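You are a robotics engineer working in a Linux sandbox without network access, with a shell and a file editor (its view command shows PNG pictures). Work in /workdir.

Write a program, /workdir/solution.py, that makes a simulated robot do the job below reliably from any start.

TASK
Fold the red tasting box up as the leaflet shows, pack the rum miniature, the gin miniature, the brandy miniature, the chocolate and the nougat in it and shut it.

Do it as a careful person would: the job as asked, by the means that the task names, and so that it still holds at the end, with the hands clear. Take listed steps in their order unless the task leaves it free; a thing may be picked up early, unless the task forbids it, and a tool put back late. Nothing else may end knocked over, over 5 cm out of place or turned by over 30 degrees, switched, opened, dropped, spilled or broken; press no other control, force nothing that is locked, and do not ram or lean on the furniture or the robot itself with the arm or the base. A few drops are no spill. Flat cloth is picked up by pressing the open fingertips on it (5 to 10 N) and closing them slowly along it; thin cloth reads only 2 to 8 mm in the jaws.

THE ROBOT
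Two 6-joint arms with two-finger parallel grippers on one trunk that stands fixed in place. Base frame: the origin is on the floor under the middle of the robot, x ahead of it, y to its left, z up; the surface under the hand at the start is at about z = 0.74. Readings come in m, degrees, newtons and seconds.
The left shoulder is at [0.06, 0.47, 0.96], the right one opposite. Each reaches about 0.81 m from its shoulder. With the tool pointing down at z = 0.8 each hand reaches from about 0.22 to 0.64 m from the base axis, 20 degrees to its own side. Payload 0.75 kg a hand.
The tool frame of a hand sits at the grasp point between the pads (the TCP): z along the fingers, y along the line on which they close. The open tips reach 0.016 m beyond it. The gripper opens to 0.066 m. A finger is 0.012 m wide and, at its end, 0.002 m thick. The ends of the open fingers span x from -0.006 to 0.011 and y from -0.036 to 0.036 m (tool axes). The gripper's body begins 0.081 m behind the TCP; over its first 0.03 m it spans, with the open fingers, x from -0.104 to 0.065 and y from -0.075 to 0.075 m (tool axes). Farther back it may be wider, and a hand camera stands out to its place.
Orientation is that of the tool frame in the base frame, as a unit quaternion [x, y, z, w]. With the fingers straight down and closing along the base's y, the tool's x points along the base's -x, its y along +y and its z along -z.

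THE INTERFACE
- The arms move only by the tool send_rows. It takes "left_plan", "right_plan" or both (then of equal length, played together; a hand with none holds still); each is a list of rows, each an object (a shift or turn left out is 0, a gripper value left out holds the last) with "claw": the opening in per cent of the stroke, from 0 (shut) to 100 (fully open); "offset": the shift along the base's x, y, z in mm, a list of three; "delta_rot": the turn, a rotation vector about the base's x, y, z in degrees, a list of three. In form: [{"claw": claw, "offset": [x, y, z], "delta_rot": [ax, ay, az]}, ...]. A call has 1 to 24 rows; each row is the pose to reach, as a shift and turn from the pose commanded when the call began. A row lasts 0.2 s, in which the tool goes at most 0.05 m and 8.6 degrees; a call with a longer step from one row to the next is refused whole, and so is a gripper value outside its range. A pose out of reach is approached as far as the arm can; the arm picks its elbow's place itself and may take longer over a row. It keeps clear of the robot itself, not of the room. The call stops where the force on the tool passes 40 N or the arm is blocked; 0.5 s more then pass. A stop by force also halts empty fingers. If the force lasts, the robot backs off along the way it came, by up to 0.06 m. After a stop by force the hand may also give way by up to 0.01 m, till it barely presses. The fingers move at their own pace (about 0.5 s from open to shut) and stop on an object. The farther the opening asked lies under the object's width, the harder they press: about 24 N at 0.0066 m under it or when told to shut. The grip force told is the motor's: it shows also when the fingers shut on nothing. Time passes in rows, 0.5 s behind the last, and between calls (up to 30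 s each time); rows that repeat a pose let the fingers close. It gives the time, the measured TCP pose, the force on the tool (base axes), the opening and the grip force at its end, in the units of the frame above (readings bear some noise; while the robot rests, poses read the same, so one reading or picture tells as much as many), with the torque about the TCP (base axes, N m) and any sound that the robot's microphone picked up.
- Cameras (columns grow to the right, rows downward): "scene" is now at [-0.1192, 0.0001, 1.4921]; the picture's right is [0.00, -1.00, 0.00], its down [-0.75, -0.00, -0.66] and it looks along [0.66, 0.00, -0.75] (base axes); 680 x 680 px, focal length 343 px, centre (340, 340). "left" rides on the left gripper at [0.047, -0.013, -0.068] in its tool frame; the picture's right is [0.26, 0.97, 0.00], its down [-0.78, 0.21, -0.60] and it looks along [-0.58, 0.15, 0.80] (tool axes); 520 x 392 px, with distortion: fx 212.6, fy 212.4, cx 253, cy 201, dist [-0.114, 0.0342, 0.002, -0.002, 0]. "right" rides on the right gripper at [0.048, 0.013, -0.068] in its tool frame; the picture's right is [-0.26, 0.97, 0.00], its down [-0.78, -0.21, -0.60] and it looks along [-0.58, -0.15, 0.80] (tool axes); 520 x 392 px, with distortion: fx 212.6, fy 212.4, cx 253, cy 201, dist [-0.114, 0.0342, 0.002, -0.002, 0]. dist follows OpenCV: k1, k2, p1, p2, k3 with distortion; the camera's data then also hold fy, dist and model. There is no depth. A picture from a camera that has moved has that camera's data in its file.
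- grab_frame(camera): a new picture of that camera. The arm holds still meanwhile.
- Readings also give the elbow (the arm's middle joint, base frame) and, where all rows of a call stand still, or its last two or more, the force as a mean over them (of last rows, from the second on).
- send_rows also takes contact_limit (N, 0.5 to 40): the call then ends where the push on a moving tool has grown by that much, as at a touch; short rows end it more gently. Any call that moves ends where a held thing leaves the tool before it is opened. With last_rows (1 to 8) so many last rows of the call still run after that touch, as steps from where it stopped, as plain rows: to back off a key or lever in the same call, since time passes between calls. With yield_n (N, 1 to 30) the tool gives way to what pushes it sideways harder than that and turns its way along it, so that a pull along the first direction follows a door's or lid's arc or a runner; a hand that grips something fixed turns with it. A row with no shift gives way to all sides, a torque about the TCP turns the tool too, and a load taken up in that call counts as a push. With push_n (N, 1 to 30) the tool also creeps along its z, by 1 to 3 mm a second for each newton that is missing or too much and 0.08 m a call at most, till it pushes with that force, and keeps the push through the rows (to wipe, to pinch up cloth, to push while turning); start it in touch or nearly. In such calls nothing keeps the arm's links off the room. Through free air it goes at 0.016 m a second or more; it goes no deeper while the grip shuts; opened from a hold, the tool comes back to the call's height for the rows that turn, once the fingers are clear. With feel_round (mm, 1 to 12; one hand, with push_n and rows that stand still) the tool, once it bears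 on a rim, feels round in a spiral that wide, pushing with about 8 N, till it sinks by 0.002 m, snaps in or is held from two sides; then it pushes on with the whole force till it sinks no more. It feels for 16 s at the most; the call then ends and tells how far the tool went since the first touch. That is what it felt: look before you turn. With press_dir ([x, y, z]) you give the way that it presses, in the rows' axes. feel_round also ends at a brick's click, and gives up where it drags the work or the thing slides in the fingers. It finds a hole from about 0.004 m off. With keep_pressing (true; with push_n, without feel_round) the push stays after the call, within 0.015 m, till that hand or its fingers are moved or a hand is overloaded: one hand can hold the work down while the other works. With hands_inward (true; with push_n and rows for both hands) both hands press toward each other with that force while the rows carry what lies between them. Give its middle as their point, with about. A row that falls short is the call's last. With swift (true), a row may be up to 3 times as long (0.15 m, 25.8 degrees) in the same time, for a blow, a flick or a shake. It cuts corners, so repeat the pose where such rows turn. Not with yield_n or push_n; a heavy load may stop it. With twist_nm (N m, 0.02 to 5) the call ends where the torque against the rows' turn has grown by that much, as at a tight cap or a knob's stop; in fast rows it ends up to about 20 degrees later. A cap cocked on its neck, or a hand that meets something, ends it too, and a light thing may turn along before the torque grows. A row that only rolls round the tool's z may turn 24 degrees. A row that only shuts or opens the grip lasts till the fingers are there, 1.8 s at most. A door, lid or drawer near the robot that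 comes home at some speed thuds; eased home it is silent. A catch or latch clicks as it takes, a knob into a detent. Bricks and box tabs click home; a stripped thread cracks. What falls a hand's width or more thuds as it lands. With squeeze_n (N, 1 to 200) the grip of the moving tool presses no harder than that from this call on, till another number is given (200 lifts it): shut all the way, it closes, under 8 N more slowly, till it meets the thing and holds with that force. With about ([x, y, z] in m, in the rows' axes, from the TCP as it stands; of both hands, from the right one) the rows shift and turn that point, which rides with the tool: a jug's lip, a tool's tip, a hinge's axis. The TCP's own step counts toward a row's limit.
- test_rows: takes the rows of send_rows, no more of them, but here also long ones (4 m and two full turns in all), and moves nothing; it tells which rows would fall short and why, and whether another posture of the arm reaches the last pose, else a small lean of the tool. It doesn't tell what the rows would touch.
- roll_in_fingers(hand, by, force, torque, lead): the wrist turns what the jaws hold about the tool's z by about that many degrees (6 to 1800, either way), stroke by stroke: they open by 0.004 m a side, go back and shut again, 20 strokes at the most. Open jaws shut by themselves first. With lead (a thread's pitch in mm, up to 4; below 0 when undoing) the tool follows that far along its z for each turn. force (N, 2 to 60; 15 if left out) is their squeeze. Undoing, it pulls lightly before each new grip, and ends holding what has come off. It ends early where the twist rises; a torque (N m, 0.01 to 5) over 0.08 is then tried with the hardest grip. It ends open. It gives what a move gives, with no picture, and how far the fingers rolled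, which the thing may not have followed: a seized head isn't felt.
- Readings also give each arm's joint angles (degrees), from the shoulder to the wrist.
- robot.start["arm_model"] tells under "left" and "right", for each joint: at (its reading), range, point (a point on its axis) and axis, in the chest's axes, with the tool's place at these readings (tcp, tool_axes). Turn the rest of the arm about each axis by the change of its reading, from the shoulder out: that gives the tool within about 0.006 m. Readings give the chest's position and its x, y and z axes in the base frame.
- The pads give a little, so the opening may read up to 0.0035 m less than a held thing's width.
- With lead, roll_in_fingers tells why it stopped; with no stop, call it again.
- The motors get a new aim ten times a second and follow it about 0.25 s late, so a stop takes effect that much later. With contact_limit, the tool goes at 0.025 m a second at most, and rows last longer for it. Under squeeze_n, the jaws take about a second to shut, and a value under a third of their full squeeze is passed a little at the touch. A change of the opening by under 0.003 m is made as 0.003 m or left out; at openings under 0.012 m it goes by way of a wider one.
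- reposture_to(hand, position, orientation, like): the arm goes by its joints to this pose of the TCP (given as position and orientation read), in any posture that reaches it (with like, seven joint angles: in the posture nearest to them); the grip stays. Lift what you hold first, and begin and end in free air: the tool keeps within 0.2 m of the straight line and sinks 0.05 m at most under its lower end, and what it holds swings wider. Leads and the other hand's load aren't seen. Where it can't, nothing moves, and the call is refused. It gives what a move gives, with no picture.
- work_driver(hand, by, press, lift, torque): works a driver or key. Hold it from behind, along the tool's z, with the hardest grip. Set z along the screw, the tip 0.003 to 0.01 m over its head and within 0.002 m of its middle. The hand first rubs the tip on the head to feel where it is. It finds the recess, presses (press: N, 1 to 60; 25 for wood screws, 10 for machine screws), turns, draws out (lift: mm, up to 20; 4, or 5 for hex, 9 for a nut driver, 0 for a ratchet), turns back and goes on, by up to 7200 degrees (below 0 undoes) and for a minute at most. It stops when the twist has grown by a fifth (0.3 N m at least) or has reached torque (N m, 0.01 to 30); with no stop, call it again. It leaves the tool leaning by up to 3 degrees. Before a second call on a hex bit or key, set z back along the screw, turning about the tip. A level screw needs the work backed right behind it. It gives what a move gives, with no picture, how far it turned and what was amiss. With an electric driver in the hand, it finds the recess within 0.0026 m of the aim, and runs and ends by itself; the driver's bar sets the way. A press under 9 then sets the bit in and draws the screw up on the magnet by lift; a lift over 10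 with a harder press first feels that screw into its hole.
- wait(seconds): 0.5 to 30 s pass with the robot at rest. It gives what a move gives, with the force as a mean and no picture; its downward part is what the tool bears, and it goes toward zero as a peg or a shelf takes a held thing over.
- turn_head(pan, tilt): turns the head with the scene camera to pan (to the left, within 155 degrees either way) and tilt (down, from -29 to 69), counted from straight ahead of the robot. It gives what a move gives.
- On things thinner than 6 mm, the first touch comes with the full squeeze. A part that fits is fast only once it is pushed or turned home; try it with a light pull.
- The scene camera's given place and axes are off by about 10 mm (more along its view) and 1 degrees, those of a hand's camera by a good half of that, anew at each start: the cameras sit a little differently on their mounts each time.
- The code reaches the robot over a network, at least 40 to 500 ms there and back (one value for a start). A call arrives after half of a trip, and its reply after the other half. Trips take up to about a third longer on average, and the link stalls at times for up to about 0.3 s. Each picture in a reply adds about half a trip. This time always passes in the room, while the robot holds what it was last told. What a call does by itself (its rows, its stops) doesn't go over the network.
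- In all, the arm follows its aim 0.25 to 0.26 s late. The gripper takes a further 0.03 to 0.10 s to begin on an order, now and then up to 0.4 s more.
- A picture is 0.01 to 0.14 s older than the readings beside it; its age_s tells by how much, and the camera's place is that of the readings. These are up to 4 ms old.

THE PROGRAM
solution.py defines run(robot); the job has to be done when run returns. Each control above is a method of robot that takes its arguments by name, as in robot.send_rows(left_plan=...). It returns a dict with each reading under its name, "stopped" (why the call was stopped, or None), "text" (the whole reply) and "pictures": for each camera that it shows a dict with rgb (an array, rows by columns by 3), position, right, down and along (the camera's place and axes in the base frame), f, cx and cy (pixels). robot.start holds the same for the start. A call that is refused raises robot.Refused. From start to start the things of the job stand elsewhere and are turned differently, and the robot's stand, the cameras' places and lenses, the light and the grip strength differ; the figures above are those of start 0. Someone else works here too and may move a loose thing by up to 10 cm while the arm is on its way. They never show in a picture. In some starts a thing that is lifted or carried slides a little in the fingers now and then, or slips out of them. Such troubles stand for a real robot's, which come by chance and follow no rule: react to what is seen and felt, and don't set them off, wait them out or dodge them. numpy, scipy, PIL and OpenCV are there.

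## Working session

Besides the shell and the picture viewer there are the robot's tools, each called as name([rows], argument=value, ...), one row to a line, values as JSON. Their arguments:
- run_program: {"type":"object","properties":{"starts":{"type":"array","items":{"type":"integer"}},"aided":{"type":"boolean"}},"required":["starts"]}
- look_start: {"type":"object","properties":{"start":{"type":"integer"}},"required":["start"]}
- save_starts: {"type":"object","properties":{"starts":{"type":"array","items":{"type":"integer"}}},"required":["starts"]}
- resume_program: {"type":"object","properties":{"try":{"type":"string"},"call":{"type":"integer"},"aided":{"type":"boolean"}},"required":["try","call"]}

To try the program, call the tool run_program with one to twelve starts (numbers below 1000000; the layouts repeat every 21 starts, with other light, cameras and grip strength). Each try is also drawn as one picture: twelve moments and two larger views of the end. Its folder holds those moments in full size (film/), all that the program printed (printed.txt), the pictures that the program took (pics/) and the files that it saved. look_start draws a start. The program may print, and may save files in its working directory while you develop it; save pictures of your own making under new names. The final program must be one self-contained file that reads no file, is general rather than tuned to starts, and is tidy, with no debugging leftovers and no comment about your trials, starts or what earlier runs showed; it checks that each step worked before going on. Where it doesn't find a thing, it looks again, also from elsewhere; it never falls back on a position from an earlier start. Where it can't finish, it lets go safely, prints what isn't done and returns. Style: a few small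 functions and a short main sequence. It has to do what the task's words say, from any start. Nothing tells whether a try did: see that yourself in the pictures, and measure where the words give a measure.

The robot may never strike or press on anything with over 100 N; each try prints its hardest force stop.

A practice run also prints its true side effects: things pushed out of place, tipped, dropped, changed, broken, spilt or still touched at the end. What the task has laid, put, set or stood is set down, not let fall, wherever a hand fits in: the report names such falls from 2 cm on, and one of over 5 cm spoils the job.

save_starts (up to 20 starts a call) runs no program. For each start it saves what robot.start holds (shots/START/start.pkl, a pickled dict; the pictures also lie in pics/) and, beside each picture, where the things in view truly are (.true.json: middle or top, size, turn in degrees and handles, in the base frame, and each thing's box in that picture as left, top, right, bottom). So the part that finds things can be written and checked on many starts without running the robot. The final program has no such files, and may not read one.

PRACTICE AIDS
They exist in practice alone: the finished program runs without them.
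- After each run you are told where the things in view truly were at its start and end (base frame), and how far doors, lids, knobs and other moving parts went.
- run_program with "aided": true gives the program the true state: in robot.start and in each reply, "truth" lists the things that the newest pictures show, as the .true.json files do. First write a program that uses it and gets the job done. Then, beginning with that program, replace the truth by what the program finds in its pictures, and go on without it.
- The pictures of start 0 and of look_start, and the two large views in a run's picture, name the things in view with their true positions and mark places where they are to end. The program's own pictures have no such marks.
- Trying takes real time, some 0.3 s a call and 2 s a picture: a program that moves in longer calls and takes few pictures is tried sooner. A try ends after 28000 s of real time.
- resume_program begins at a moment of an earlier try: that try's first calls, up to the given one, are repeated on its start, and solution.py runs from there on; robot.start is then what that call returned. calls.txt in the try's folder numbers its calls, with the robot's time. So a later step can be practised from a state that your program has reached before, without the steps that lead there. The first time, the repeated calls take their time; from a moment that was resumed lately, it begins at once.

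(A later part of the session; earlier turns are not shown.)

```bash
cd /workdir && cat steps.py steps2.py steps4.py steps5.py e32.py e37.py e38.py e39.py
```

```text
def lift(rig, h, get, a0):
    c = get(); w = 0.009 + c.width*cosd(a0)
    rig.go(h, straddle(c, 0.005, 0, w, 0.05), straddle(c, 0.005, 0, w, 0.025)); track(rig, [h]); c = get()
    low = -3 if a0 < 6 else 0
    rig.settle(h, straddle(c, 0.005, low/2, w, 0.004))
    a = straddle(c, 0.005, low, w, press=20, shove=2); a = a._replace(load=a.load*[1,1,1,0.6,0.6,0.6])
    rig.go(h, a, a, *[a._replace(opening=0)]*3, free=False, squeeze_n=13)
    for tilt in (14, 28, 42):
        ok = rig.go(h, straddle(c, 0.0, tilt, rig.width(h), press=21, twist=0.25, shove=5)._replace(opening=0), free=False, swing=2.5); print(tilt, f"w{rig.width(h)*1000:.0f}", angles(rig).split("|")[0], end="; ")
        if not ok or rig.last[h+"_grasp_force"] < 4 or rig.width(h) < 0.008: break
    else: rig.take(rig.robot.wait(seconds=3))
    p, R = rig.pose(h)
    rig.go(h, Aim(p+UP*0.003, R, 0), *[Aim(p+UP*0.004, R, OPEN)]*3, Aim(p+UP*0.05, R), free=False, squeeze_n=200)
    print("after", angles(rig))
def slide(rig, h, x, y, yaw):
    B, RB = boxframe(rig); R = frame(-UP, x=-RB[:,1]); p = B(-0.02,-0.04,BOARD) - R@TIP; ld = np.r_[-14*UP,0,0,0]
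    rig.go(h, Aim(p+UP*0.03, R, OPEN), Aim(p+UP*0.003, R), Aim(p, R, None, ld), free=False)
    Tn = turn(UP, yaw-rig.box[2]); p = np.array([x,y,0]) + Tn @ (p - [*rig.box[:2], 0])
    rig.go(h, Aim(p, Tn@R, None, ld), free=False, step=0.01, swing=2); print("slid", tips(rig,h), angles(rig))
    rig.go(h, Aim(p+UP*0.05, Tn@R), free=False); track(rig, [h])
def carry(rig, h, x, y, yaw):
    a = rig.aim[h]; Tn = turn(UP, yaw-rig.box[2])
    p = np.array([x,y,0]) + Tn @ (a.place - [*rig.box[:2], 0])
    rig.go(h, Aim(a.place+UP*0.002, a.axes), Aim(p+UP*0.002, Tn @ a.axes), Aim(p, Tn @ a.axes), step=0.015, swing=3, free=False)
    rig.x[:3] = x, y, yaw; print("carried", tips(rig,h), angles(rig))
def bend(rig, h, get, a0, hold, to=None):
    c = get(); inset = -0.010*cosd(a0); rise = 0.010*sind(a0); w = min(OPEN, 0.012 + c.width*cosd(a0))
    rig.go(h, straddle(c, inset+0.006, 0, w, 0.05)); track(rig, [h]); c = get()
    rig.settle(h, straddle(c, inset+0.006, 0, w, rise+0.002))
    rig.go(h, *[rig.aim[h]._replace(opening=0)]*3, free=False, squeeze_n=22)
    for a in (90, 105, 120, 137):
        rig.go(h, pinch(c, a, 0.013, press=7, twist=0.2), free=False, swing=4)
        if a == 105 and to: track(rig, []); carry(rig, h, *to); c = get()
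    rig.take(rig.robot.wait(seconds=hold)); print("held", angles(rig))
    rig.go(h, pinch(c, 115, 0.013, press=4), pinch(c, 100, 0.013, press=2), free=False)
def release(rig, h):
    a = rig.aim[h]
    rig.go(h, *[Aim(a.place, a.axes, 0.04)]*3, Aim(a.place+UP*0.06, a.axes), free=False, squeeze_n=200); print("released", angles(rig))
def fold_side(rig, h, s, y, hold, to=None):
    name = "side+" if s > 0 else "side-"; get = lambda: side_crease(rig, s, y)
    for k in range(4):
        if T(rig, name) > 24: break
        lift(rig, h, get, T(rig, name))
    else: raise Failed("no lift")
    bend(rig, h, get, T(rig, name), hold, to)

def hold(rig, h, x, y, P=12):
    B, RB = boxframe(rig); R = frame(-UP, x=RB[:,1]*(1 if h == "left" else -1)); p = B(x,y,BOARD) - R@TIP
    rig.go(h, *rig.way(h, Aim(p+UP*0.09, R, OPEN)), Aim(p+UP*0.004, R)); rig.go(h, Aim(p, R, None, np.r_[-P*UP,0,0,0]), free=False)
def unhold(rig, h):
    p, R = rig.pose(h); rig.go(h, Aim(p+UP*0.002, R), Aim(p+UP*0.10, R), free=False)
def ear_aim(rig, s, e, a, flip, opening, rise=0.0, off=0.0):
    B, RB = boxframe(rig); d = RB @ [-s*sind(a), e*cosd(a), 0]
    R = frame(-UP, x=flip*d)
    return Aim(B(s*(0.1015+off), e*0.0735, 0.032+rise) + 0.035*d - R@[0.002,0,0.016], R, opening)
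def fold_ear(rig, h, s, e, top, wait):
    name = ("fore" if e < 0 else "hind") + ("+" if s > 0 else "-")
    def room(flip):
        q = np.array([joints(h, *ear_aim(rig, s, e, a, flip, 0)[:2])[5] for a in range(0, 160, 10)])
        return -abs(q).max()
    flip = max((1, -1), key=room)
    rig.go(h, *rig.way(h, ear_aim(rig, s, e, 0, flip, 0.03, 0.05, 0.006))); track(rig, [h])
    rig.settle(h, ear_aim(rig, s, e, 0, flip, 0.03, 0.02, 0.006), 0.002)
    rig.go(h, ear_aim(rig, s, e, 0, flip, 0.03, 0, 0.005), *[ear_aim(rig, s, e, 0, flip, 0, 0, 0.004)]*3, free=False, squeeze_n=20); print(name, f"w{rig.width(h)*1000:.1f}", end="; ")
    for part in ((10, 30, 50, 70, 90), (110, 130, top)):
        rig.go(h, *[ear_aim(rig, s, e, a, flip, 0) for a in part], free=False, swing=7); print(part[-1], f"w{rig.width(h)*1000:.1f}", rig.force(h), angles(rig).split("|")[0], end="; ")
    rig.take(rig.robot.wait(seconds=wait))
    rig.go(h, *[ear_aim(rig, s, e, a, flip, 0) for a in (130, 110, 92)], *[ear_aim(rig, s, e, 90, flip, 0.03)]*3, ear_aim(rig, s, e, 90, flip, 0.03, 0.06), free=False, swing=7, squeeze_n=200)
    print("\n  ->", angles(rig))
def A(rig, names=("front", "rim", "inner")):
    t = truth(rig); return "/".join(f"{t[n]['now']:.0f}" if n in t else "-" for n in names)
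def tip_aim(point, R, opening=0.0, side=0, force=np.zeros(3)):
    place = point - R @ (TIP + [0, side*opening/2, 0])
    return Aim(place, R, opening, np.r_[force, np.cross(point - place, force)])
def crease_of(rig, name, along=0.0):
    B, RB = boxframe(rig); _, at, away, outline = PANELS[name]
    out = RB @ [*away, 0]; run = RB[:, 1 if away[0] else 0]
    width = 0.053 if name == "rim" else max((np.array(outline) - at) @ away)/1000
    return Crease(B(at[0]/1000, at[1]/1000, BOARD/2) + along*run, out, -run, width)
def lift(rig, h, name, along, tilts=(14, 28, 42)):
    names = ("rim", "inner") if name == "rim" else (name,); a0 = sum(T(rig, n) for n in names)
    c = crease_of(rig, name, along); w = 0.009 + c.width*cosd(a0)
    rig.go(h, *rig.way(h, straddle(c, 0.005, 0, w, 0.07)), straddle(c, 0.005, 0, w, 0.025)); track(rig, [h]); c = crease_of(rig, name, along)
    low = -3 if a0 < 6 else 0
    rig.settle(h, straddle(c, 0.005, low/2, w, 0.004))
    a = straddle(c, 0.005, low, w, press=20, shove=2); a = a._replace(load=a.load*[1,1,1,0.6,0.6,0.6])
    rig.go(h, a, a, *[a._replace(opening=0)]*3, free=False, squeeze_n=13); print(name, end=": ")
    for tilt in tilts:
        ok = rig.go(h, straddle(c, 0.0, tilt, rig.width(h), press=21, twist=0.25, shove=5)._replace(opening=0), free=False, swing=2.5); print(f"w{rig.width(h)*1000:.0f}", A(rig, names), end="; ")
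        if not ok or rig.last[h+"_grasp_force"] < 4 or rig.width(h) < 0.008: break
    else: rig.take(rig.robot.wait(seconds=3))
    p, R = rig.pose(h)
    rig.go(h, Aim(p+UP*0.003, R, 0), *[Aim(p+UP*0.004, R, OPEN)]*3, Aim(p+UP*0.05, R), free=False, squeeze_n=200)
    print("->", A(rig, names), angles(rig).split("|")[-1])
REACH = 0.02
def grip(rig, h, name, along):
    a0 = T(rig, name); c = crease_of(rig, name, along); w = min(OPEN, 0.016 + c.width*abs(cosd(a0)))
    inset = 0.006 + max(0, -c.width*cosd(a0)) - 0.012*max(0, cosd(a0))
    rig.go(h, *rig.way(h, straddle(c, inset, 0, w, 0.06))); track(rig, [h]); c = crease_of(rig, name, along)
    rig.settle(h, straddle(c, inset, 0, w, REACH*sind(a0)-0.0015))
    rig.go(h, *[rig.aim[h]._replace(opening=0)]*3, free=False, squeeze_n=200); print("grip", f"w{rig.width(h)*1000:.1f}", end="; ")
    rig.go(h, pinch(c, 90, REACH, press=4, twist=0.1), free=False, swing=4)
def overbend(c, angle, tilt, opening, press):
    R = frame(c.out*sind(tilt) - UP*cosd(tilt), x=c.facing)
    tip = c.at + REACH*(c.out*cosd(angle) + UP*sind(angle)) + BOARD/2*(c.out*sind(angle) - UP*cosd(angle))
    return tip_aim(tip, R, opening, np.sign(R[:,1]@c.out), -UP*press)
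def bend(rig, h, name, along, peak, hold):
    c = crease_of(rig, name, along)
    rig.go(h, *[pinch(c, a, REACH, press=7, twist=0.2) for a in (105, 120, 135)], free=False, swing=4); print(A(rig, [name]), f"w{rig.width(h)*1000:.1f}", end="; ")
    L = c.width - REACH
    def stage(a, press, tilt=None):
        w = 0.003
        for _ in range(8):
            t = np.degrees(np.arcsin(np.clip((REACH*sind(a) - BOARD/2*(cosd(a)+1))/(w+0.0024), 0, 0.7))) if tilt is None else tilt
            w = L*sind(a-90-t) + 0.007
        return overbend(c, a, t, w, press)
    path = [stage(137, 14, 42), stage(140, 18, 35), stage(145, 20, 26)] + [stage(a, 22) for a in np.linspace(148, peak, 3)]
    for part in (path[:2], path[2:4], path[4:]):
        rig.go(h, *part, free=False, swing=3); print(A(rig, [name]), f"w{rig.width(h)*1000:.0f}", rig.force(h)[2], end="; ")
    rig.take(rig.robot.wait(seconds=hold)); print("held", A(rig, [name]), end="; ")
    rig.go(h, overbend(c, 135, 15, 0.035, 12), overbend(c, 110, 5, 0.03, 3), overbend(c, 75, 0, 0.03, 0), free=False, swing=3, step=0.005); print("->", A(rig, [name]), angles(rig).split("|")[-1])
def regrip(rig, h, name, along):
    track(rig, []); c = crease_of(rig, name, along)
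    rig.go(h, pinch(c, 90, REACH, 0.03), *[pinch(c, 90, REACH)]*3, free=False)
def carry(rig, h, x, y, yaw):
    a = rig.aim[h]; Tn = turn(UP, yaw-rig.box[2])
    p = np.array([x,y,0]) + Tn @ (a.place - [*rig.box[:2], 0])
    rig.go(h, Aim(a.place+UP*0.002, a.axes), Aim(p+UP*0.002, Tn @ a.axes), Aim(p, Tn @ a.axes), step=0.015, swing=3, free=False)
    rig.x[:3] = x, y, yaw; print("carried", angles(rig).split("|")[-1])
def release(rig, h):
    a = rig.aim[h]
    rig.go(h, *[Aim(a.place, a.axes, 0.04)]*3, Aim(a.place+UP*0.06, a.axes), free=False, squeeze_n=200)
def fold_ear(rig, h, s, e, top, wait):
    name = ("fore" if e < 0 else "hind") + ("+" if s > 0 else "-")
    def room(flip):
        q = np.array([joints(h, *ear_aim(rig, s, e, a, flip, 0)[:2])[5] for a in range(0, 160, 10)])
        return -abs(q).max()
    flip = max((1, -1), key=room)
    rig.go(h, *rig.way(h, ear_aim(rig, s, e, 0, flip, 0.03, 0.05))); track(rig, [h])
    rig.settle(h, ear_aim(rig, s, e, 0, flip, 0.03, 0.02), 0.002)
    rig.go(h, ear_aim(rig, s, e, 0, flip, 0.03), *[ear_aim(rig, s, e, 0, flip, 0)]*3, free=False, squeeze_n=20); print(name, f"w{rig.width(h)*1000:.1f}", end="; ")
    rig.go(h, *[ear_aim(rig, s, e, a, flip, 0) for a in (10, 30, 50, 70, 90, 110, 130, top)], free=False, swing=7)
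    rig.take(rig.robot.wait(seconds=wait))
    rig.go(h, *[ear_aim(rig, s, e, a, flip, 0) for a in (130, 110, 92)], *[ear_aim(rig, s, e, 90, flip, 0.03)]*3, ear_aim(rig, s, e, 90, flip, 0.03, 0.06), free=False, swing=7, squeeze_n=200)
    print("->", A(rig, [name, "side"+name[-1]]))
def front(rig, h, g):
    B, RB = boxframe(rig); X, Y = RB[:,0], RB[:,1]
    R = frame(lean(-Y, 30), y=X); R = R if R[:,0]@Y < 0 else frame(lean(-Y, 30), y=-X)
    p = B(0, 0.015, BOARD)
    rig.go(g, *rig.way(g, tip_aim(p+UP*0.09, R, 0.04)), tip_aim(p+UP*0.004, R, 0.04)); rig.go(g, tip_aim(p, R, 0.04, 0, -14*UP), free=False)
    track(rig, []); B, RB = boxframe(rig); X, Y = RB[:,0], RB[:,1]
    P = lambda u, z: B(0, -0.0765+u/1000, BOARD/2+z/1000)
    def W(u, z, l, w=0, f=(0, 0)):
        R = frame(lean(Y, l), x=-X); return tip_aim(P(u, z), R, w/1000, np.sign(R[:,1]@Y), f[0]*Y+f[1]*UP)
    def tell(): print(np.round(onbox(rig, rig.pose(h)[0] + rig.pose(h)[1]@TIP)*1000 + [0,76.5,-1.5])[1:], rig.force(h), f"w{rig.width(h)*1000:.0f}", A(rig), A(rig, ["fore+", "fore-", "side+", "side-"]), angles(rig).split("|")[-1])
    rig.go(h, W(-115, 50, 42), W(-115, 8, 42)); rig.settle(h, W(-110, 3, 42))
    for part in ([W(-92, 3, 42), W(-84, 22, 42, 0, (2, 2)), W(-73, 42, 42, 0, (3, 2)), W(-42, 70, 42, 0, (4, 2)), W(-5, 80, 40, 0, (5, 0)), W(15, 78, 38, 0, (8, -3))], [W(32, 66, 34, 0, (6, -7))], [W(40, 52, 30, 0, (1, -10))]):
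        rig.go(h, *part, step=0.01, free=False); tell()
    unhold(rig, g); rig.go(g, Aim(rig.aim[g].place + 0.1*Y + 0.02*UP, rig.aim[g].axes)); save(rig, "f")
    for part in ([W(40, 52, 15, 25, (0, -10)), W(40, 52, 0, 55, (0, -10))], [W(40, 32, 0, 52, (0, -10))], [W(34, 20, 0, 40, (0, -8))], [W(24, 13, 0, 28, (0, -6))], [W(9, 10, 0, 11, (0, -4))]):
        ok = rig.go(h, *part, step=0.005, free=False); tell()
        if not ok: return
    a = rig.aim[h]; rig.go(h, *[a._replace(opening=0)]*3, free=False); tell()
def front(rig, h, g):
    def fr():
        B, RB = boxframe(rig); return B, RB[:,0], RB[:,1]
    def W(u, z, l, w=0, f=(0, 0), side=1):
        B, X, Y = fr(); R = frame(lean(Y, l), x=-X); return tip_aim(B(0, -0.0765+u/1000, BOARD/2+z/1000), R, w/1000, side*np.sign(R[:,1]@Y), f[0]*Y+f[1]*UP)
    def H(u, z, l, w=60, f=(0, 0)): return W(u, z, l, w, f, -1)
    def F(up, low, f=(0, 0)):
        d = np.subtract(up, low); return W(*up, np.degrees(np.arctan2(d[1], d[0])), np.hypot(*d), f)
    B, X, Y = fr()
    rig.go(h, H(-125, 70, 0), H(-125, 40, 48))
    R = frame(lean(-Y, 30), y=X); R = R if R[:,0]@Y < 0 else frame(lean(-Y, 30), y=-X)
    p = B(0, 0.015, BOARD)
    rig.go(g, *rig.way(g, tip_aim(p+UP*0.09, R, 0.04)), tip_aim(p+UP*0.004, R, 0.04)); rig.go(g, tip_aim(p, R, 0.04, 0, -14*UP), free=False)
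    track(rig, []); B, X, Y = fr()
    def tell():
        p, R = rig.pose(h); t = [np.round(onbox(rig, p + R@(TIP + [0, s*np.sign(R[:,1]@Y)*rig.width(h)/2, 0]))*1000 + [0,76.5,-1.5])[1:] for s in (1, -1)]
        print(*t, rig.force(h), f"g{rig.last[h+'_grasp_force']:.0f}", A(rig), A(rig, ["fore+", "fore-", "side+", "side-"]), angles(rig).split("|")[-1])
    rig.go(h, H(-120, 9, 48)); rig.settle(h, H(-112, 3, 48))
    for part in ([H(-70, 4, 48, 60, (2, 0))], [H(-58, 22, 52, 60, (3, 4)), H(-40, 40, 55, 60, (5, 4))], [H(-18, 48, 55, 60, (5, 1)), H(-5, 50, 55, 60, (5, 0))]):
        rig.go(h, *part, step=0.01, free=False); tell()
    rig.take(rig.robot.wait(seconds=3))
    rig.go(h, H(-50, 62, 55), H(-105, 80, 55), H(-115, 60, 55, 0), H(-100, 24, 55, 0), H(-60, 22, 55, 0), step=0.02, free=False); tell(); save(rig, "e")
    for part in ([H(-28, 28, 60, 0, (3, 2)), H(-12, 36, 65, 0, (6, 0))], [H(-12, 36, 65, 42, (6, 0))], [F((20, 72), (-4, 36), (5, -3))], [F((29, 55), (-4, 34), (2, -9))]):
        rig.go(h, *part, step=0.006, free=False); tell()
    save(rig, "f")
    for part in ([F((29, 38), (-3, 28), (0, -10))], None, [F((22, 23), (-2, 20), (0, -10))], [F((15, 16), (-2, 15), (0, -6))], [F((9, 13), (-2, 13), (0, -4))]):
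        if not part: unhold(rig, g); rig.go(g, Aim(rig.aim[g].place + 0.1*Y + 0.02*UP, rig.aim[g].axes)); continue
        ok = rig.go(h, *part, step=0.004, free=False); tell()
        if not ok: return
    a = rig.aim[h]; rig.go(h, *[a._replace(opening=0)]*3, free=False); tell(); save(rig, "g")
    rig.go(h, W(9, 8, 0, 11, (0, -20))._replace(opening=0), free=False); tell()
    rig.go(h, a._replace(opening=0), free=False)
def crease_of(rig, name, along=0.0, h=None):
    B, RB = boxframe(rig); _, at, away, outline = PANELS[name]
    out = RB @ [*away, 0]; run = RB[:, 1 if away[0] else 0]
    width = 0.053 if name == "rim" else max((np.array(outline) - at) @ away)/1000
    c = Crease(B(at[0]/1000, at[1]/1000, BOARD/2) + along*run, out, -run, width)
    h = HAND[0]
    def room(c): return -max([abs(q[5]) for t in (0, 45) for q in [joints(h, *straddle(c, 0, t, 0.04)[:2])] if q is not None] + [0])
    return max((c, c._replace(facing=run)), key=room)
HAND = ["right"]
def bend(rig, h, name, along, hold):
    c = crease_of(rig, name, along)
    rig.go(h, *[pinch(c, a, REACH, press=7, twist=0.2) for a in (105, 120, 137)], free=False, swing=4); print(A(rig, [name]), f"w{rig.width(h)*1000:.1f}", end="; ")
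    if hold: rig.take(rig.robot.wait(seconds=hold))
    rig.go(h, pinch(c, 115, REACH, press=4), pinch(c, 90, REACH, press=2), free=False); release(rig, h); print("bent", A(rig, [name]), angles(rig).split("|")[-1])
def run(robot):
    rig = load(robot, 41, "e"); track(rig, []); h, g = "right", "left"; x0 = 0.06
    def fr():
        B, RB = boxframe(rig); return B, RB[:,0], RB[:,1]
    def W(u, z, l, w=0, f=(0, 0), side=1):
        B, X, Y = fr(); R = frame(lean(Y, l), x=-X); return tip_aim(B(x0, -0.0765+u/1000, BOARD/2+z/1000), R, w/1000, side*np.sign(R[:,1]@Y), f[0]*Y+f[1]*UP)
    def H(u, z, l, w=60, f=(0, 0)): return W(u, z, l, w, f, -1)
    def F(up, low, f=(0, 0)):
        d = np.subtract(up, low); return W(*up, np.degrees(np.arctan2(d[1], d[0])), np.hypot(*d), f)
    B, X, Y = fr()
    def tell():
        p, R = rig.pose(h); t = [np.round(onbox(rig, p + R@(TIP + [0, s*np.sign(R[:,1]@Y)*rig.width(h)/2, 0]))*1000 + [0,76.5,-1.5])[1:] for s in (1, -1)]
        print(*t, rig.force(h), f"g{rig.last[h+'_grasp_force']:.0f}", A(rig), A(rig, ["fore+", "fore-", "side+", "side-"]), angles(rig).split("|")[-1])
    rig.go(h, H(-60, 22, 55, 0))
    for part in ([H(-28, 28, 60, 0, (3, 2)), H(-12, 36, 65, 0, (6, 0)), H(-12, 36, 65, 42, (6, 0)), F((20, 72), (-6, 36), (5, -3))], [F((33, 58), (-7, 34), (3, -9))], [F((24, 52), (-11, 32), (-5, -10))], [F((22, 38), (-9, 28), (-3, -10))]):
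        rig.go(h, *part, step=0.006, free=False); tell()
    unhold(rig, g); rig.go(g, *rig.way(g, Aim(np.array([0.33, 0.14, 0.9]), DOWN, 0.0))); save(rig, "f")
    for part in ([F((20, 23), (-5, 20), (0, -10))], [F((15, 13), (-2, 13), (0, -6))]):
        ok = rig.go(h, *part, step=0.004, free=False); tell()
        if not ok: return
    a = rig.aim[h]; track(rig, []); B, X, Y = fr()
    R = frame(lean(X-0.2*Y, 20), x=Y); p = B(-0.075, -0.0765+0.005, 0.054)
    def tell2(): print(np.round(onbox(rig, rig.pose(g)[0] + rig.pose(g)[1]@TIP)*1000 + [0,76.5,-1.5]), rig.force(g), rig.force(h), f"w{rig.width(h)*1000:.1f}", A(rig), A(rig, ["fore+", "fore-", "side+", "side-"]), angles(rig).split("|")[-1])
    rig.go(g, *rig.way(g, tip_aim(p+0.05*Y+0.03*UP-0.03*X, R))); rig.settle(g, tip_aim(p+0.02*UP, R)); rig.settle(g, tip_aim(p+0.006*UP, R)); tell2(); save(rig, "g")
    for f in (10, 22):
        ok = rig.go(g, tip_aim(p, R, 0, 0, -f*UP), free=False); tell2()
    rig.go(h, *[F((8, 13), (-2, 13), (0, -4))._replace(opening=0)]*6, free=False, squeeze_n=8); tell2()
    for f in (27, 31):
        ok = rig.go(g, tip_aim(p-0.002*UP, R, 0, 0, -f*UP), free=False); tell2()
    rig.take(robot.wait(seconds=5)); tell2()
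    rig.look("scene"); rig.look("left")
    rig.go(g, tip_aim(p+0.01*UP, R), tip_aim(p+0.05*Y+0.03*UP-0.03*X, R), free=False); tell()
    rig.go(h, *[a._replace(opening=OPEN)]*3, free=False); tell(); rig.go(h, Aim(a.place+0.07*UP, a.axes), free=False); print(angles(rig)); track(rig, ["scene", "left", "right"]); save(rig, "c"); dump()
def tab(rig):
    t = truth(rig)
    try: f, m, i = (t[n]["now"] for n in ("front", "rim", "inner"))
    except KeyError: return A(rig)
    a = np.radians(np.cumsum([f, m, i])); l = np.array([47.5, 7, 49])
    return f"{f}/{m}/{i} u{-(l*np.cos(a)).sum():.1f} z{(l*np.sin(a)).sum():.2f} s" + "/".join(str(t[n]["now"]) for n in ("side+", "side-") if n in t)
def run(robot):
    rig = load(robot, 48, "g"); track(rig, []); h, g = "right", "left"; x0 = 0.06
    B, RB = boxframe(rig); X, Y = RB[:,0], RB[:,1]
    R = frame(lean(X-0.2*Y, 11), x=Y); p = B(-0.072, -0.0765+0.005, 0.054)
    def tell2(): print(np.round(onbox(rig, rig.pose(g)[0] + rig.pose(g)[1]@TIP)*1000 + [0,76.5,-1.5])[1:], np.round(onbox(rig, rig.pose(h)[0] + rig.pose(h)[1]@TIP)*1000 + [0,76.5,-1.5])[1:], rig.force(g)[2], rig.force(h)[2], f"w{rig.width(h)*1000:.1f} g{rig.last[h+'_grasp_force']:.0f}", tab(rig), angles(rig).split("|")[-1][-4:])
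    rig.go(g, tip_aim(p+0.006*UP, R)); a = rig.aim[h]
    rig.go(g, *[tip_aim(p, R, 0, 0, -30*UP + 2*Y)]*6, free=False); tell2()
    rig.take(robot.wait(seconds=3)); tell2()
    rig.go(g, tip_aim(p+0.003*UP, R), free=False); a = a._replace(opening=0)
    rig.go(h, *[a]*8, free=False, squeeze_n=9); tell2()
    rig.go(h, *[a]*6, free=False, squeeze_n=3); tell2()
    rig.go(g, *[tip_aim(p, R, 0, 0, -30*UP + 2*Y)]*6, free=False); tell2()
    rig.take(robot.wait(seconds=5)); tell2()
    rig.go(h, Aim(a.place - 0.006*UP, a.axes, 0, np.r_[-12*UP, 0, 0, 0]), free=False, step=0.002, squeeze_n=7); tell2()
    for d in (1, -1, 1, -1):
        rig.go(h, Aim(a.place - 0.006*UP, a.axes, 0, np.r_[-12*UP + 8*d*X, 0, 0, 0]), free=False); tell2()
    rig.go(h, *[a._replace(opening=0.025)]*3, free=False, squeeze_n=200); tell2()
    rig.go(g, tip_aim(p+0.01*UP, R), tip_aim(p+0.05*Y+0.03*UP-0.03*X, R), free=False); tell2()
    rig.go(h, *[a._replace(opening=OPEN)]*3, free=False, squeeze_n=200); rig.go(h, Aim(a.place+0.07*UP, a.axes), free=False); print(angles(rig)); save(rig, "c"); dump()
def run(robot):
    rig = load(robot, 53, "c"); track(rig, []); h = "right"; HAND[0] = h
    rig.go("left", *rig.way("left", Aim(np.array([0.33, 0.25, 0.92]), DOWN, OPEN)))
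    c = crease_of(rig, "front", 0.0); c = c._replace(at=c.at - 0.003*c.out)
    rig.go(h, *rig.way(h, pinch(c, 90, 0.08, 0.04))); rig.settle(h, pinch(c, 90, 0.02, 0.04)); rig.go(h, *[pinch(c, 90, 0.02, 0)]*4, free=False, squeeze_n=200)
    carry(rig, h, 0.41, 0.0, 0); release(rig, h); rig.go(h, Aim(np.array([0.35, -0.25, 0.92]), DOWN, OPEN)); track(rig, []); save(rig, "a")
    h = HAND[0] = "left"
    for name, along in (("wing-", 0.01), ("wing+", 0.01), ("flap", 0.0)):
        for k in range(5):
            if T(rig, name) > 24: break
            lift(rig, h, name, along)
        else: continue
        grip(rig, h, name, along); bend(rig, h, name, along, 0); sweep(rig, h, name, along, 178, 4)
        save(rig, name)
    track(rig, ["scene"]); print(angles(rig)); dump()
def run(robot):
    rig = load(robot, 55, "a"); track(rig, [])
    h = HAND[0] = "left"
    for name, along in (("wing-", 0.01), ("flap", 0.0), ("wing+", 0.01)):
        for k in range(5):
            if T(rig, name) > 20: break
            lift(rig, h, name, along)
        else: continue
        grip(rig, h, name, along); bend(rig, h, name, along, 8)
        save(rig, name)
    rig.go(h, *rig.way(h, Aim(np.array([0.33, 0.25, 0.92]), DOWN, OPEN))); save(rig, "c")
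    track(rig, ["scene"]); print(angles(rig)); dump()
```

```bash
cd /workdir && ls runs/056_start8 runs/056_start8/film | head -60; ls start0 start0/pics shots/8 shots/8/pics; cat shots/8/pics/*scene*.true.json | head -150
```

```text
runs/056_start8:
001_l.jpg
002_l.jpg
003_l.jpg
004_l.jpg
005_l.jpg
006_l.jpg
007_l.jpg
008_l.jpg
009_s.jpg
c.pkl
calls.txt
film
film.png
flap.pkl
log.pkl
pics
printed.txt
solution.py
wing+.pkl
wing-.pkl

runs/056_start8/film:
00_554s.png
01_584s.png
02_615s.png
03_615s.png
04_649s.png
05_683s.png
06_721s.png
07_762s.png
08_806s.png
09_806s.png
10_806s.png
11_806s.png
shots/8:
pics
start.pkl

shots/8/pics:
000_left.json
000_left.png
000_left.true.json
000_right.json
000_right.png
000_right.true.json
000_scene.json
000_scene.png
000_scene.true.json

start0:
pics

start0/pics:
000_left.json
000_left.png
000_right.json
000_right.png
000_scene.json
000_scene.png
{"time_s": 0.0, "things": [{"name": "red tasting box", "centre": [0.461, -0.058, 0.741], "size": [0.203, 0.153, 0.003], "yaw": 7.0, "tilt": 0, "foot_top_z": [0.74, 0.743], "box": [317, 303, 378, 361]}, {"name": "rum miniature", "centre": [0.403, -0.472, 0.75], "size": [0.042, 0.093, 0.02], "yaw": -166.0, "tilt": 0, "foot_top_z": [0.74, 0.76], "box": [469, 332, 502, 351]}, {"name": "red tasting box inside", "top": [0.46, -0.056, 0.743], "size": [0.176, 0.116], "yaw": 7.0}, {"name": "gin miniature", "centre": [0.594, -0.274, 0.75], "size": [0.042, 0.093, 0.02], "yaw": -63.0, "tilt": 0, "foot_top_z": [0.74, 0.76], "box": [399, 285, 423, 309]}, {"name": "brandy miniature", "centre": [0.32, -0.268, 0.75], "size": [0.042, 0.093, 0.02], "yaw": 177.0, "tilt": 0, "foot_top_z": [0.74, 0.76], "box": [406, 358, 442, 374]}, {"name": "chocolate", "centre": [0.566, 0.335, 0.749], "size": [0.085, 0.036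, 0.019], "yaw": 4.0, "tilt": 0, "foot_top_z": [0.74, 0.759], "box": [214, 294, 229, 318]}, {"name": "nougat", "centre": [0.46, 0.41, 0.749], "size": [0.085, 0.036, 0.019], "yaw": 108.0, "tilt": 0, "foot_top_z": [0.74, 0.759], "box": [173, 322, 206, 342]}, {"name": "red tasting box left front ear", "centre": [0.348, -0.175, 0.741], "handles": [[0.361, -0.196, 0.741]], "moves": "turns", "axis": [-0.99, -0.12, 0.0], "pivot": [0.344, -0.146, 0.741], "now": -0.0, "shut_open": [90.0, 0.0], "box": [377, 352, 401, 368]}, {"name": "red tasting box left back ear", "centre": [0.324, 0.026, 0.741], "handles": [[0.331, 0.048, 0.741]], "moves": "turns", "axis": [0.99, 0.12, 0.0], "pivot": [0.327, 0.0, 0.741], "now": 0.0, "shut_open": [90.0, 0.0], "box": [307, 362, 329, 377]}, {"name": "red tasting box left lid wing", "centre": [0.322, 0.126, 0.741], "handles": [[0.307, 0.135, 0.741]], "moves": "turns", "axis": [-0.12, 0.99, 0.0], "pivot": [0.341, 0.125, 0.741], "now": 0.0, "shut_open": [90.0, 0.0], "box": [260, 362, 306, 380]}, {"name": "red tasting box inner wall", "centre": [0.479, -0.212, 0.741], "handles": [[0.481, -0.227, 0.741]], "moves": "turns", "axis": [-0.99, -0.12, 0.0], "pivot": [0.477, -0.188, 0.741], "now": -0.0, "shut_open": [90.0, 0.0], "box": [381, 301, 411, 351]}, {"name": "red tasting box wall top", "centre": [0.476, -0.185, 0.741], "moves": "turns", "axis": [-0.99, -0.12, 0.0], "pivot": [0.476, -0.182, 0.741], "now": -0.0, "shut_open": [90.0, 0.0], "box": [379, 302, 396, 351]}, {"name": "red tasting box back wall", "centre": [0.449, 0.042, 0.741], "moves": "turns", "axis": [0.99, 0.12, 0.0], "pivot": [0.451, 0.018, 0.741], "now": -0.0, "shut_open": [90.0, 0.0], "box": [302, 308, 325, 363]}, {"name": "red tasting box lid", "centre": [0.437, 0.137, 0.741], "moves":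 "turns", "axis": [0.99, 0.12, 0.0], "pivot": [0.446, 0.066, 0.741], "now": 0.0, "shut_open": [90.0, 0.0], "box": [257, 311, 308, 369]}, {"name": "red tasting box front wall", "centre": [0.473, -0.158, 0.741], "moves": "turns", "axis": [-0.99, -0.12, 0.0], "pivot": [0.47, -0.134, 0.741], "now": -0.0, "shut_open": [90.0, 0.0], "box": [364, 301, 395, 355]}, {"name": "red tasting box left side", "centre": [0.336, -0.073, 0.741], "moves": "turns", "axis": [-0.12, 0.99, 0.0], "pivot": [0.36, -0.07, 0.741], "now": 0.0, "shut_open": [90.0, 0.0], "box": [326, 354, 381, 375]}]}
```

View /workdir/start0/pics/000_scene.png

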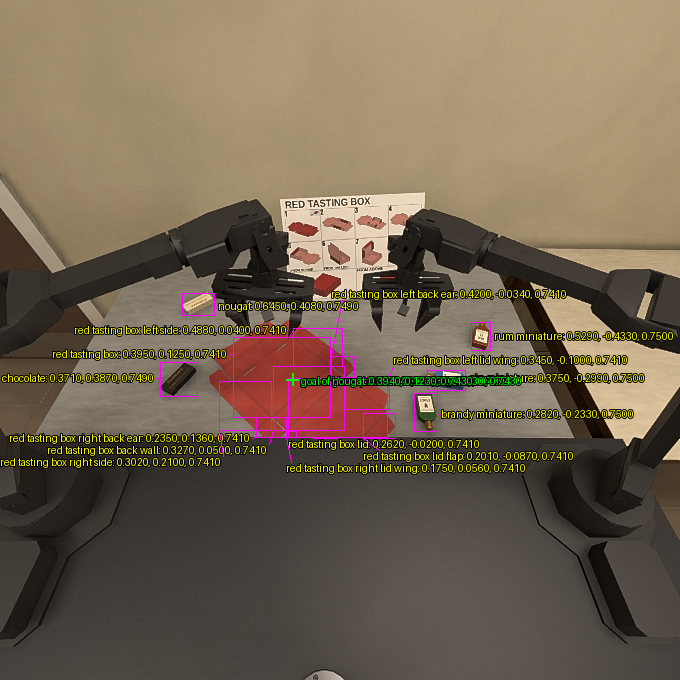

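View /workdir/runs/056_start8/film.png

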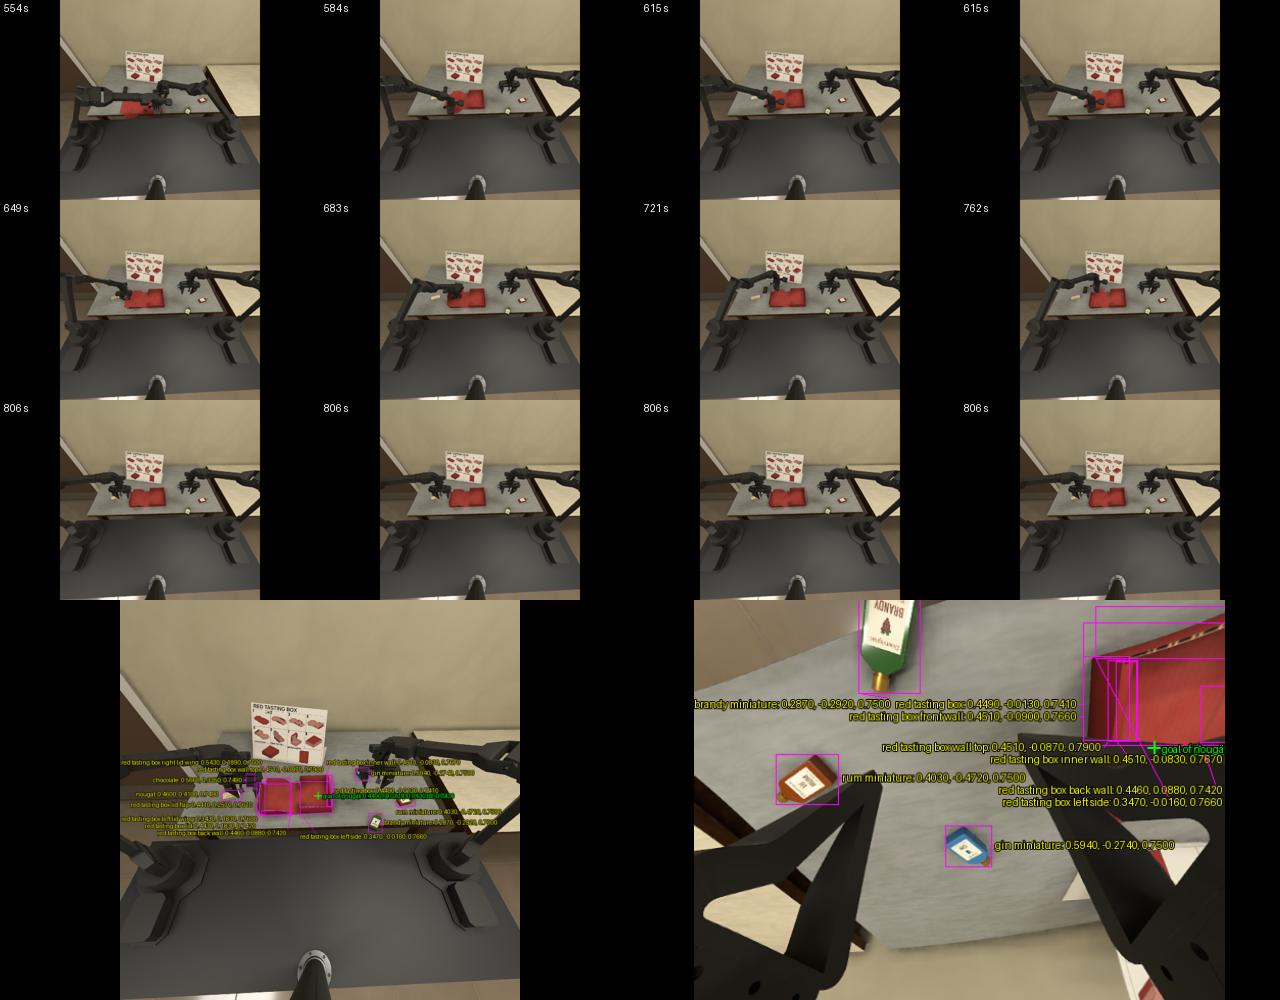

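```bash
cd /workdir && ls v; cat sheet.py; cat dry.py; cat lay.py
```

```text
a.png
all0.png
all1.png
left.png
right.png
s0.png
tmpl.png
import cv2, numpy as np,glob,sys
# usage: sheet.py run cols scale sel [crop x0,y0,x1,y1]   sel: python slice or comma list of substrings
run=sorted(glob.glob(f'runs/{int(sys.argv[1]):03d}_*'))[0];cols=int(sys.argv[2]);sc=float(sys.argv[3]);sel=sys.argv[4]
fs=sorted(glob.glob(run+'/pics/*.png'))
kind=None
if '@' in sel: kind,sel=sel.split('@')
if kind=='hand': fs=[f for f in fs if 'scene' not in f]
elif kind=='film': fs=sorted(glob.glob(run+'/film/*.png'))
elif kind=='own': fs=sorted(glob.glob(run+'/*.jpg'))
elif kind: fs=[f for f in fs if kind in f]
if ':' in sel: fs=eval('fs['+sel+']')
else: fs=[f for f in fs if any(f.split('/')[-1].startswith(s) for s in sel.split(','))]
ims=[]
for f in fs:
    i=cv2.imread(f)
    if 'scene' in f or kind=='film':
        x0,y0,x1,y1=map(int,sys.argv[5].split(',')) if len(sys.argv)>5 else (210,250,470,446)
        i=i[y0:y1,x0:x1]; k=520/(x1-x0); i=cv2.resize(i,None,fx=k,fy=k,interpolation=cv2.INTER_CUBIC)
    elif kind!='own': i=i[::-1,::-1]
    i=cv2.resize(i,None,fx=sc,fy=sc,interpolation=cv2.INTER_CUBIC if sc>1 else cv2.INTER_AREA)
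    cv2.putText(i,f.split('/')[-1][:-4],(4,16),0,0.55,(0,255,255),1,cv2.LINE_AA);ims.append(i)
H=max(i.shape[0] for i in ims);W=max(i.shape[1] for i in ims)
ims=[np.pad(i,((0,H-i.shape[0]),(0,W-i.shape[1]),(0,0))) for i in ims]
while len(ims)%cols: ims.append(np.zeros_like(ims[0]))
cv2.imwrite('v/a.png',np.vstack([np.hstack(ims[k:k+cols]) for k in range(0,len(ims),cols)]))
"""kinematic dry run of solution.py: dry.py START"""
import sys,pickle,json,runpy,numpy as np,os
from scipy.spatial.transform import Rotation as Rot
G=runpy.run_path('solution.py');s=int(sys.argv[1])
class Mock:
    class Refused(Exception): pass
    def __init__(m):
        m.start=pickle.load(open(f'shots/{s}/start.pkl','rb'))
        m.start['truth']=json.load(open(f'shots/{s}/pics/000_scene.true.json'))['things'];m.r=dict(m.start);m.n=0;m.worst={}
    def send_rows(m,left_plan=None,right_plan=None,**k):
        m.n+=1
        for h,pl in (('left',left_plan),('right',right_plan)):
            if not pl: continue
            p0=np.array(m.r[h+'_position']);R0=Rot.from_quat(m.r[h+'_orientation']);pp,pR=p0,R0;q=np.delete(m.r[h+'_joint angles'],2)
            for w in pl:
                p=p0+np.array(w['offset'])/1000;R=Rot.from_rotvec(np.radians(w['delta_rot']))*R0
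                assert np.linalg.norm(p-pp)<0.05 and np.degrees((R*pR.inv()).magnitude())<8.6,('step',m.n);pp,pR=p,R
                qn=G['joints'](h,p,R.as_matrix(),q);L=G['LIMITS']
                if (qn<L[:,0]).any() or (qn>L[:,1]).any() or abs(qn-q).max()>30 or qn[2]<22: print('!! call',m.n,h,np.round(qn),np.round(abs(qn-q).max()))
                q=qn
                if 'claw' in w: m.r[h+'_grip_width']=w['claw']*0.00066
            m.r[h+'_position']=p.tolist();m.r[h+'_orientation']=R.as_quat().tolist();m.r[h+'_joint angles']=np.insert(q,2,0).tolist()
        return dict(m.r,text='',stopped=None)
    def grab_frame(m,camera): return dict(text='',stopped=None,pictures=m.start['pictures'])
    def wait(m,seconds): return dict(m.r,text='',stopped=None)
    def turn_head(m,**k): return dict(m.r,text='',stopped=None)
G['run'].__globals__['track']=lambda *a,**k:None
G['Rig'].see=lambda *a,**k:100
G['run'].__globals__['say']=lambda *a,**k:None
os.makedirs('/tmp/dry',exist_ok=True);m=Mock();os.chdir('/tmp/dry');G['run'](m);print('dry ok',m.n,'calls')
exec(open('lib.py').read()); exec(open('vis.py').read())
import json
S=330
def px(p): return (int((0.68-p[1])*S*0.75), int((0.80-p[0])*S*0.75))
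ims=[]
for s in range(21):
    T=json.load(open(f'shots/{s}/pics/000_scene.true.json'))['things']; im=np.full((180,340,3),255,np.uint8)
    b=[t for t in T if t['name']=='red tasting box'][0]; m=1 if abs(b['yaw'])<90 else -1
    for box,col,th in (([*b['centre'][:2],b['yaw']],(150,150,255),-1),([0.35,-0.02*m,90-90*m],(0,0,0),1)):
        for n,(o,R) in panel_poses(np.r_[box,np.zeros(14)]).items():
            pts=np.array([px(o+R@np.array([x,y,0])/1000) for x,y in PANELS[n][3]])
            cv2.fillPoly(im,[pts],col) if th<0 else cv2.polylines(im,[pts],True,col,1)
    for t in T:
        if 'box' in t['name']: continue
        R=turn(UP,t['yaw']); pts=np.array([px(t['centre']+R@(np.array(t['size'])*[a,c,0]/2)) for a,c in ((1,1),(1,-1),(-1,-1),(-1,1))])
        cv2.fillPoly(im,[pts],(0,140,0) if 'mini' in t['name'] else (200,100,0))
    for h in HANDS: cv2.circle(im,px(SHOULDER[h]),int(0.596*S*0.75),(200,200,200),1)
    cv2.putText(im,f"{s}: {b['centre'][:2]} {b['yaw']}",(4,14),0,0.42,(0,0,0),1); cv2.rectangle(im,(0,0),(339,179),(0,0,0),1); ims.append(im)
ims+=[ims[0]*0]*3
cv2.imwrite('v/a.png',np.vstack([np.hstack(ims[k:k+4]) for k in range(0,24,4)]))
```

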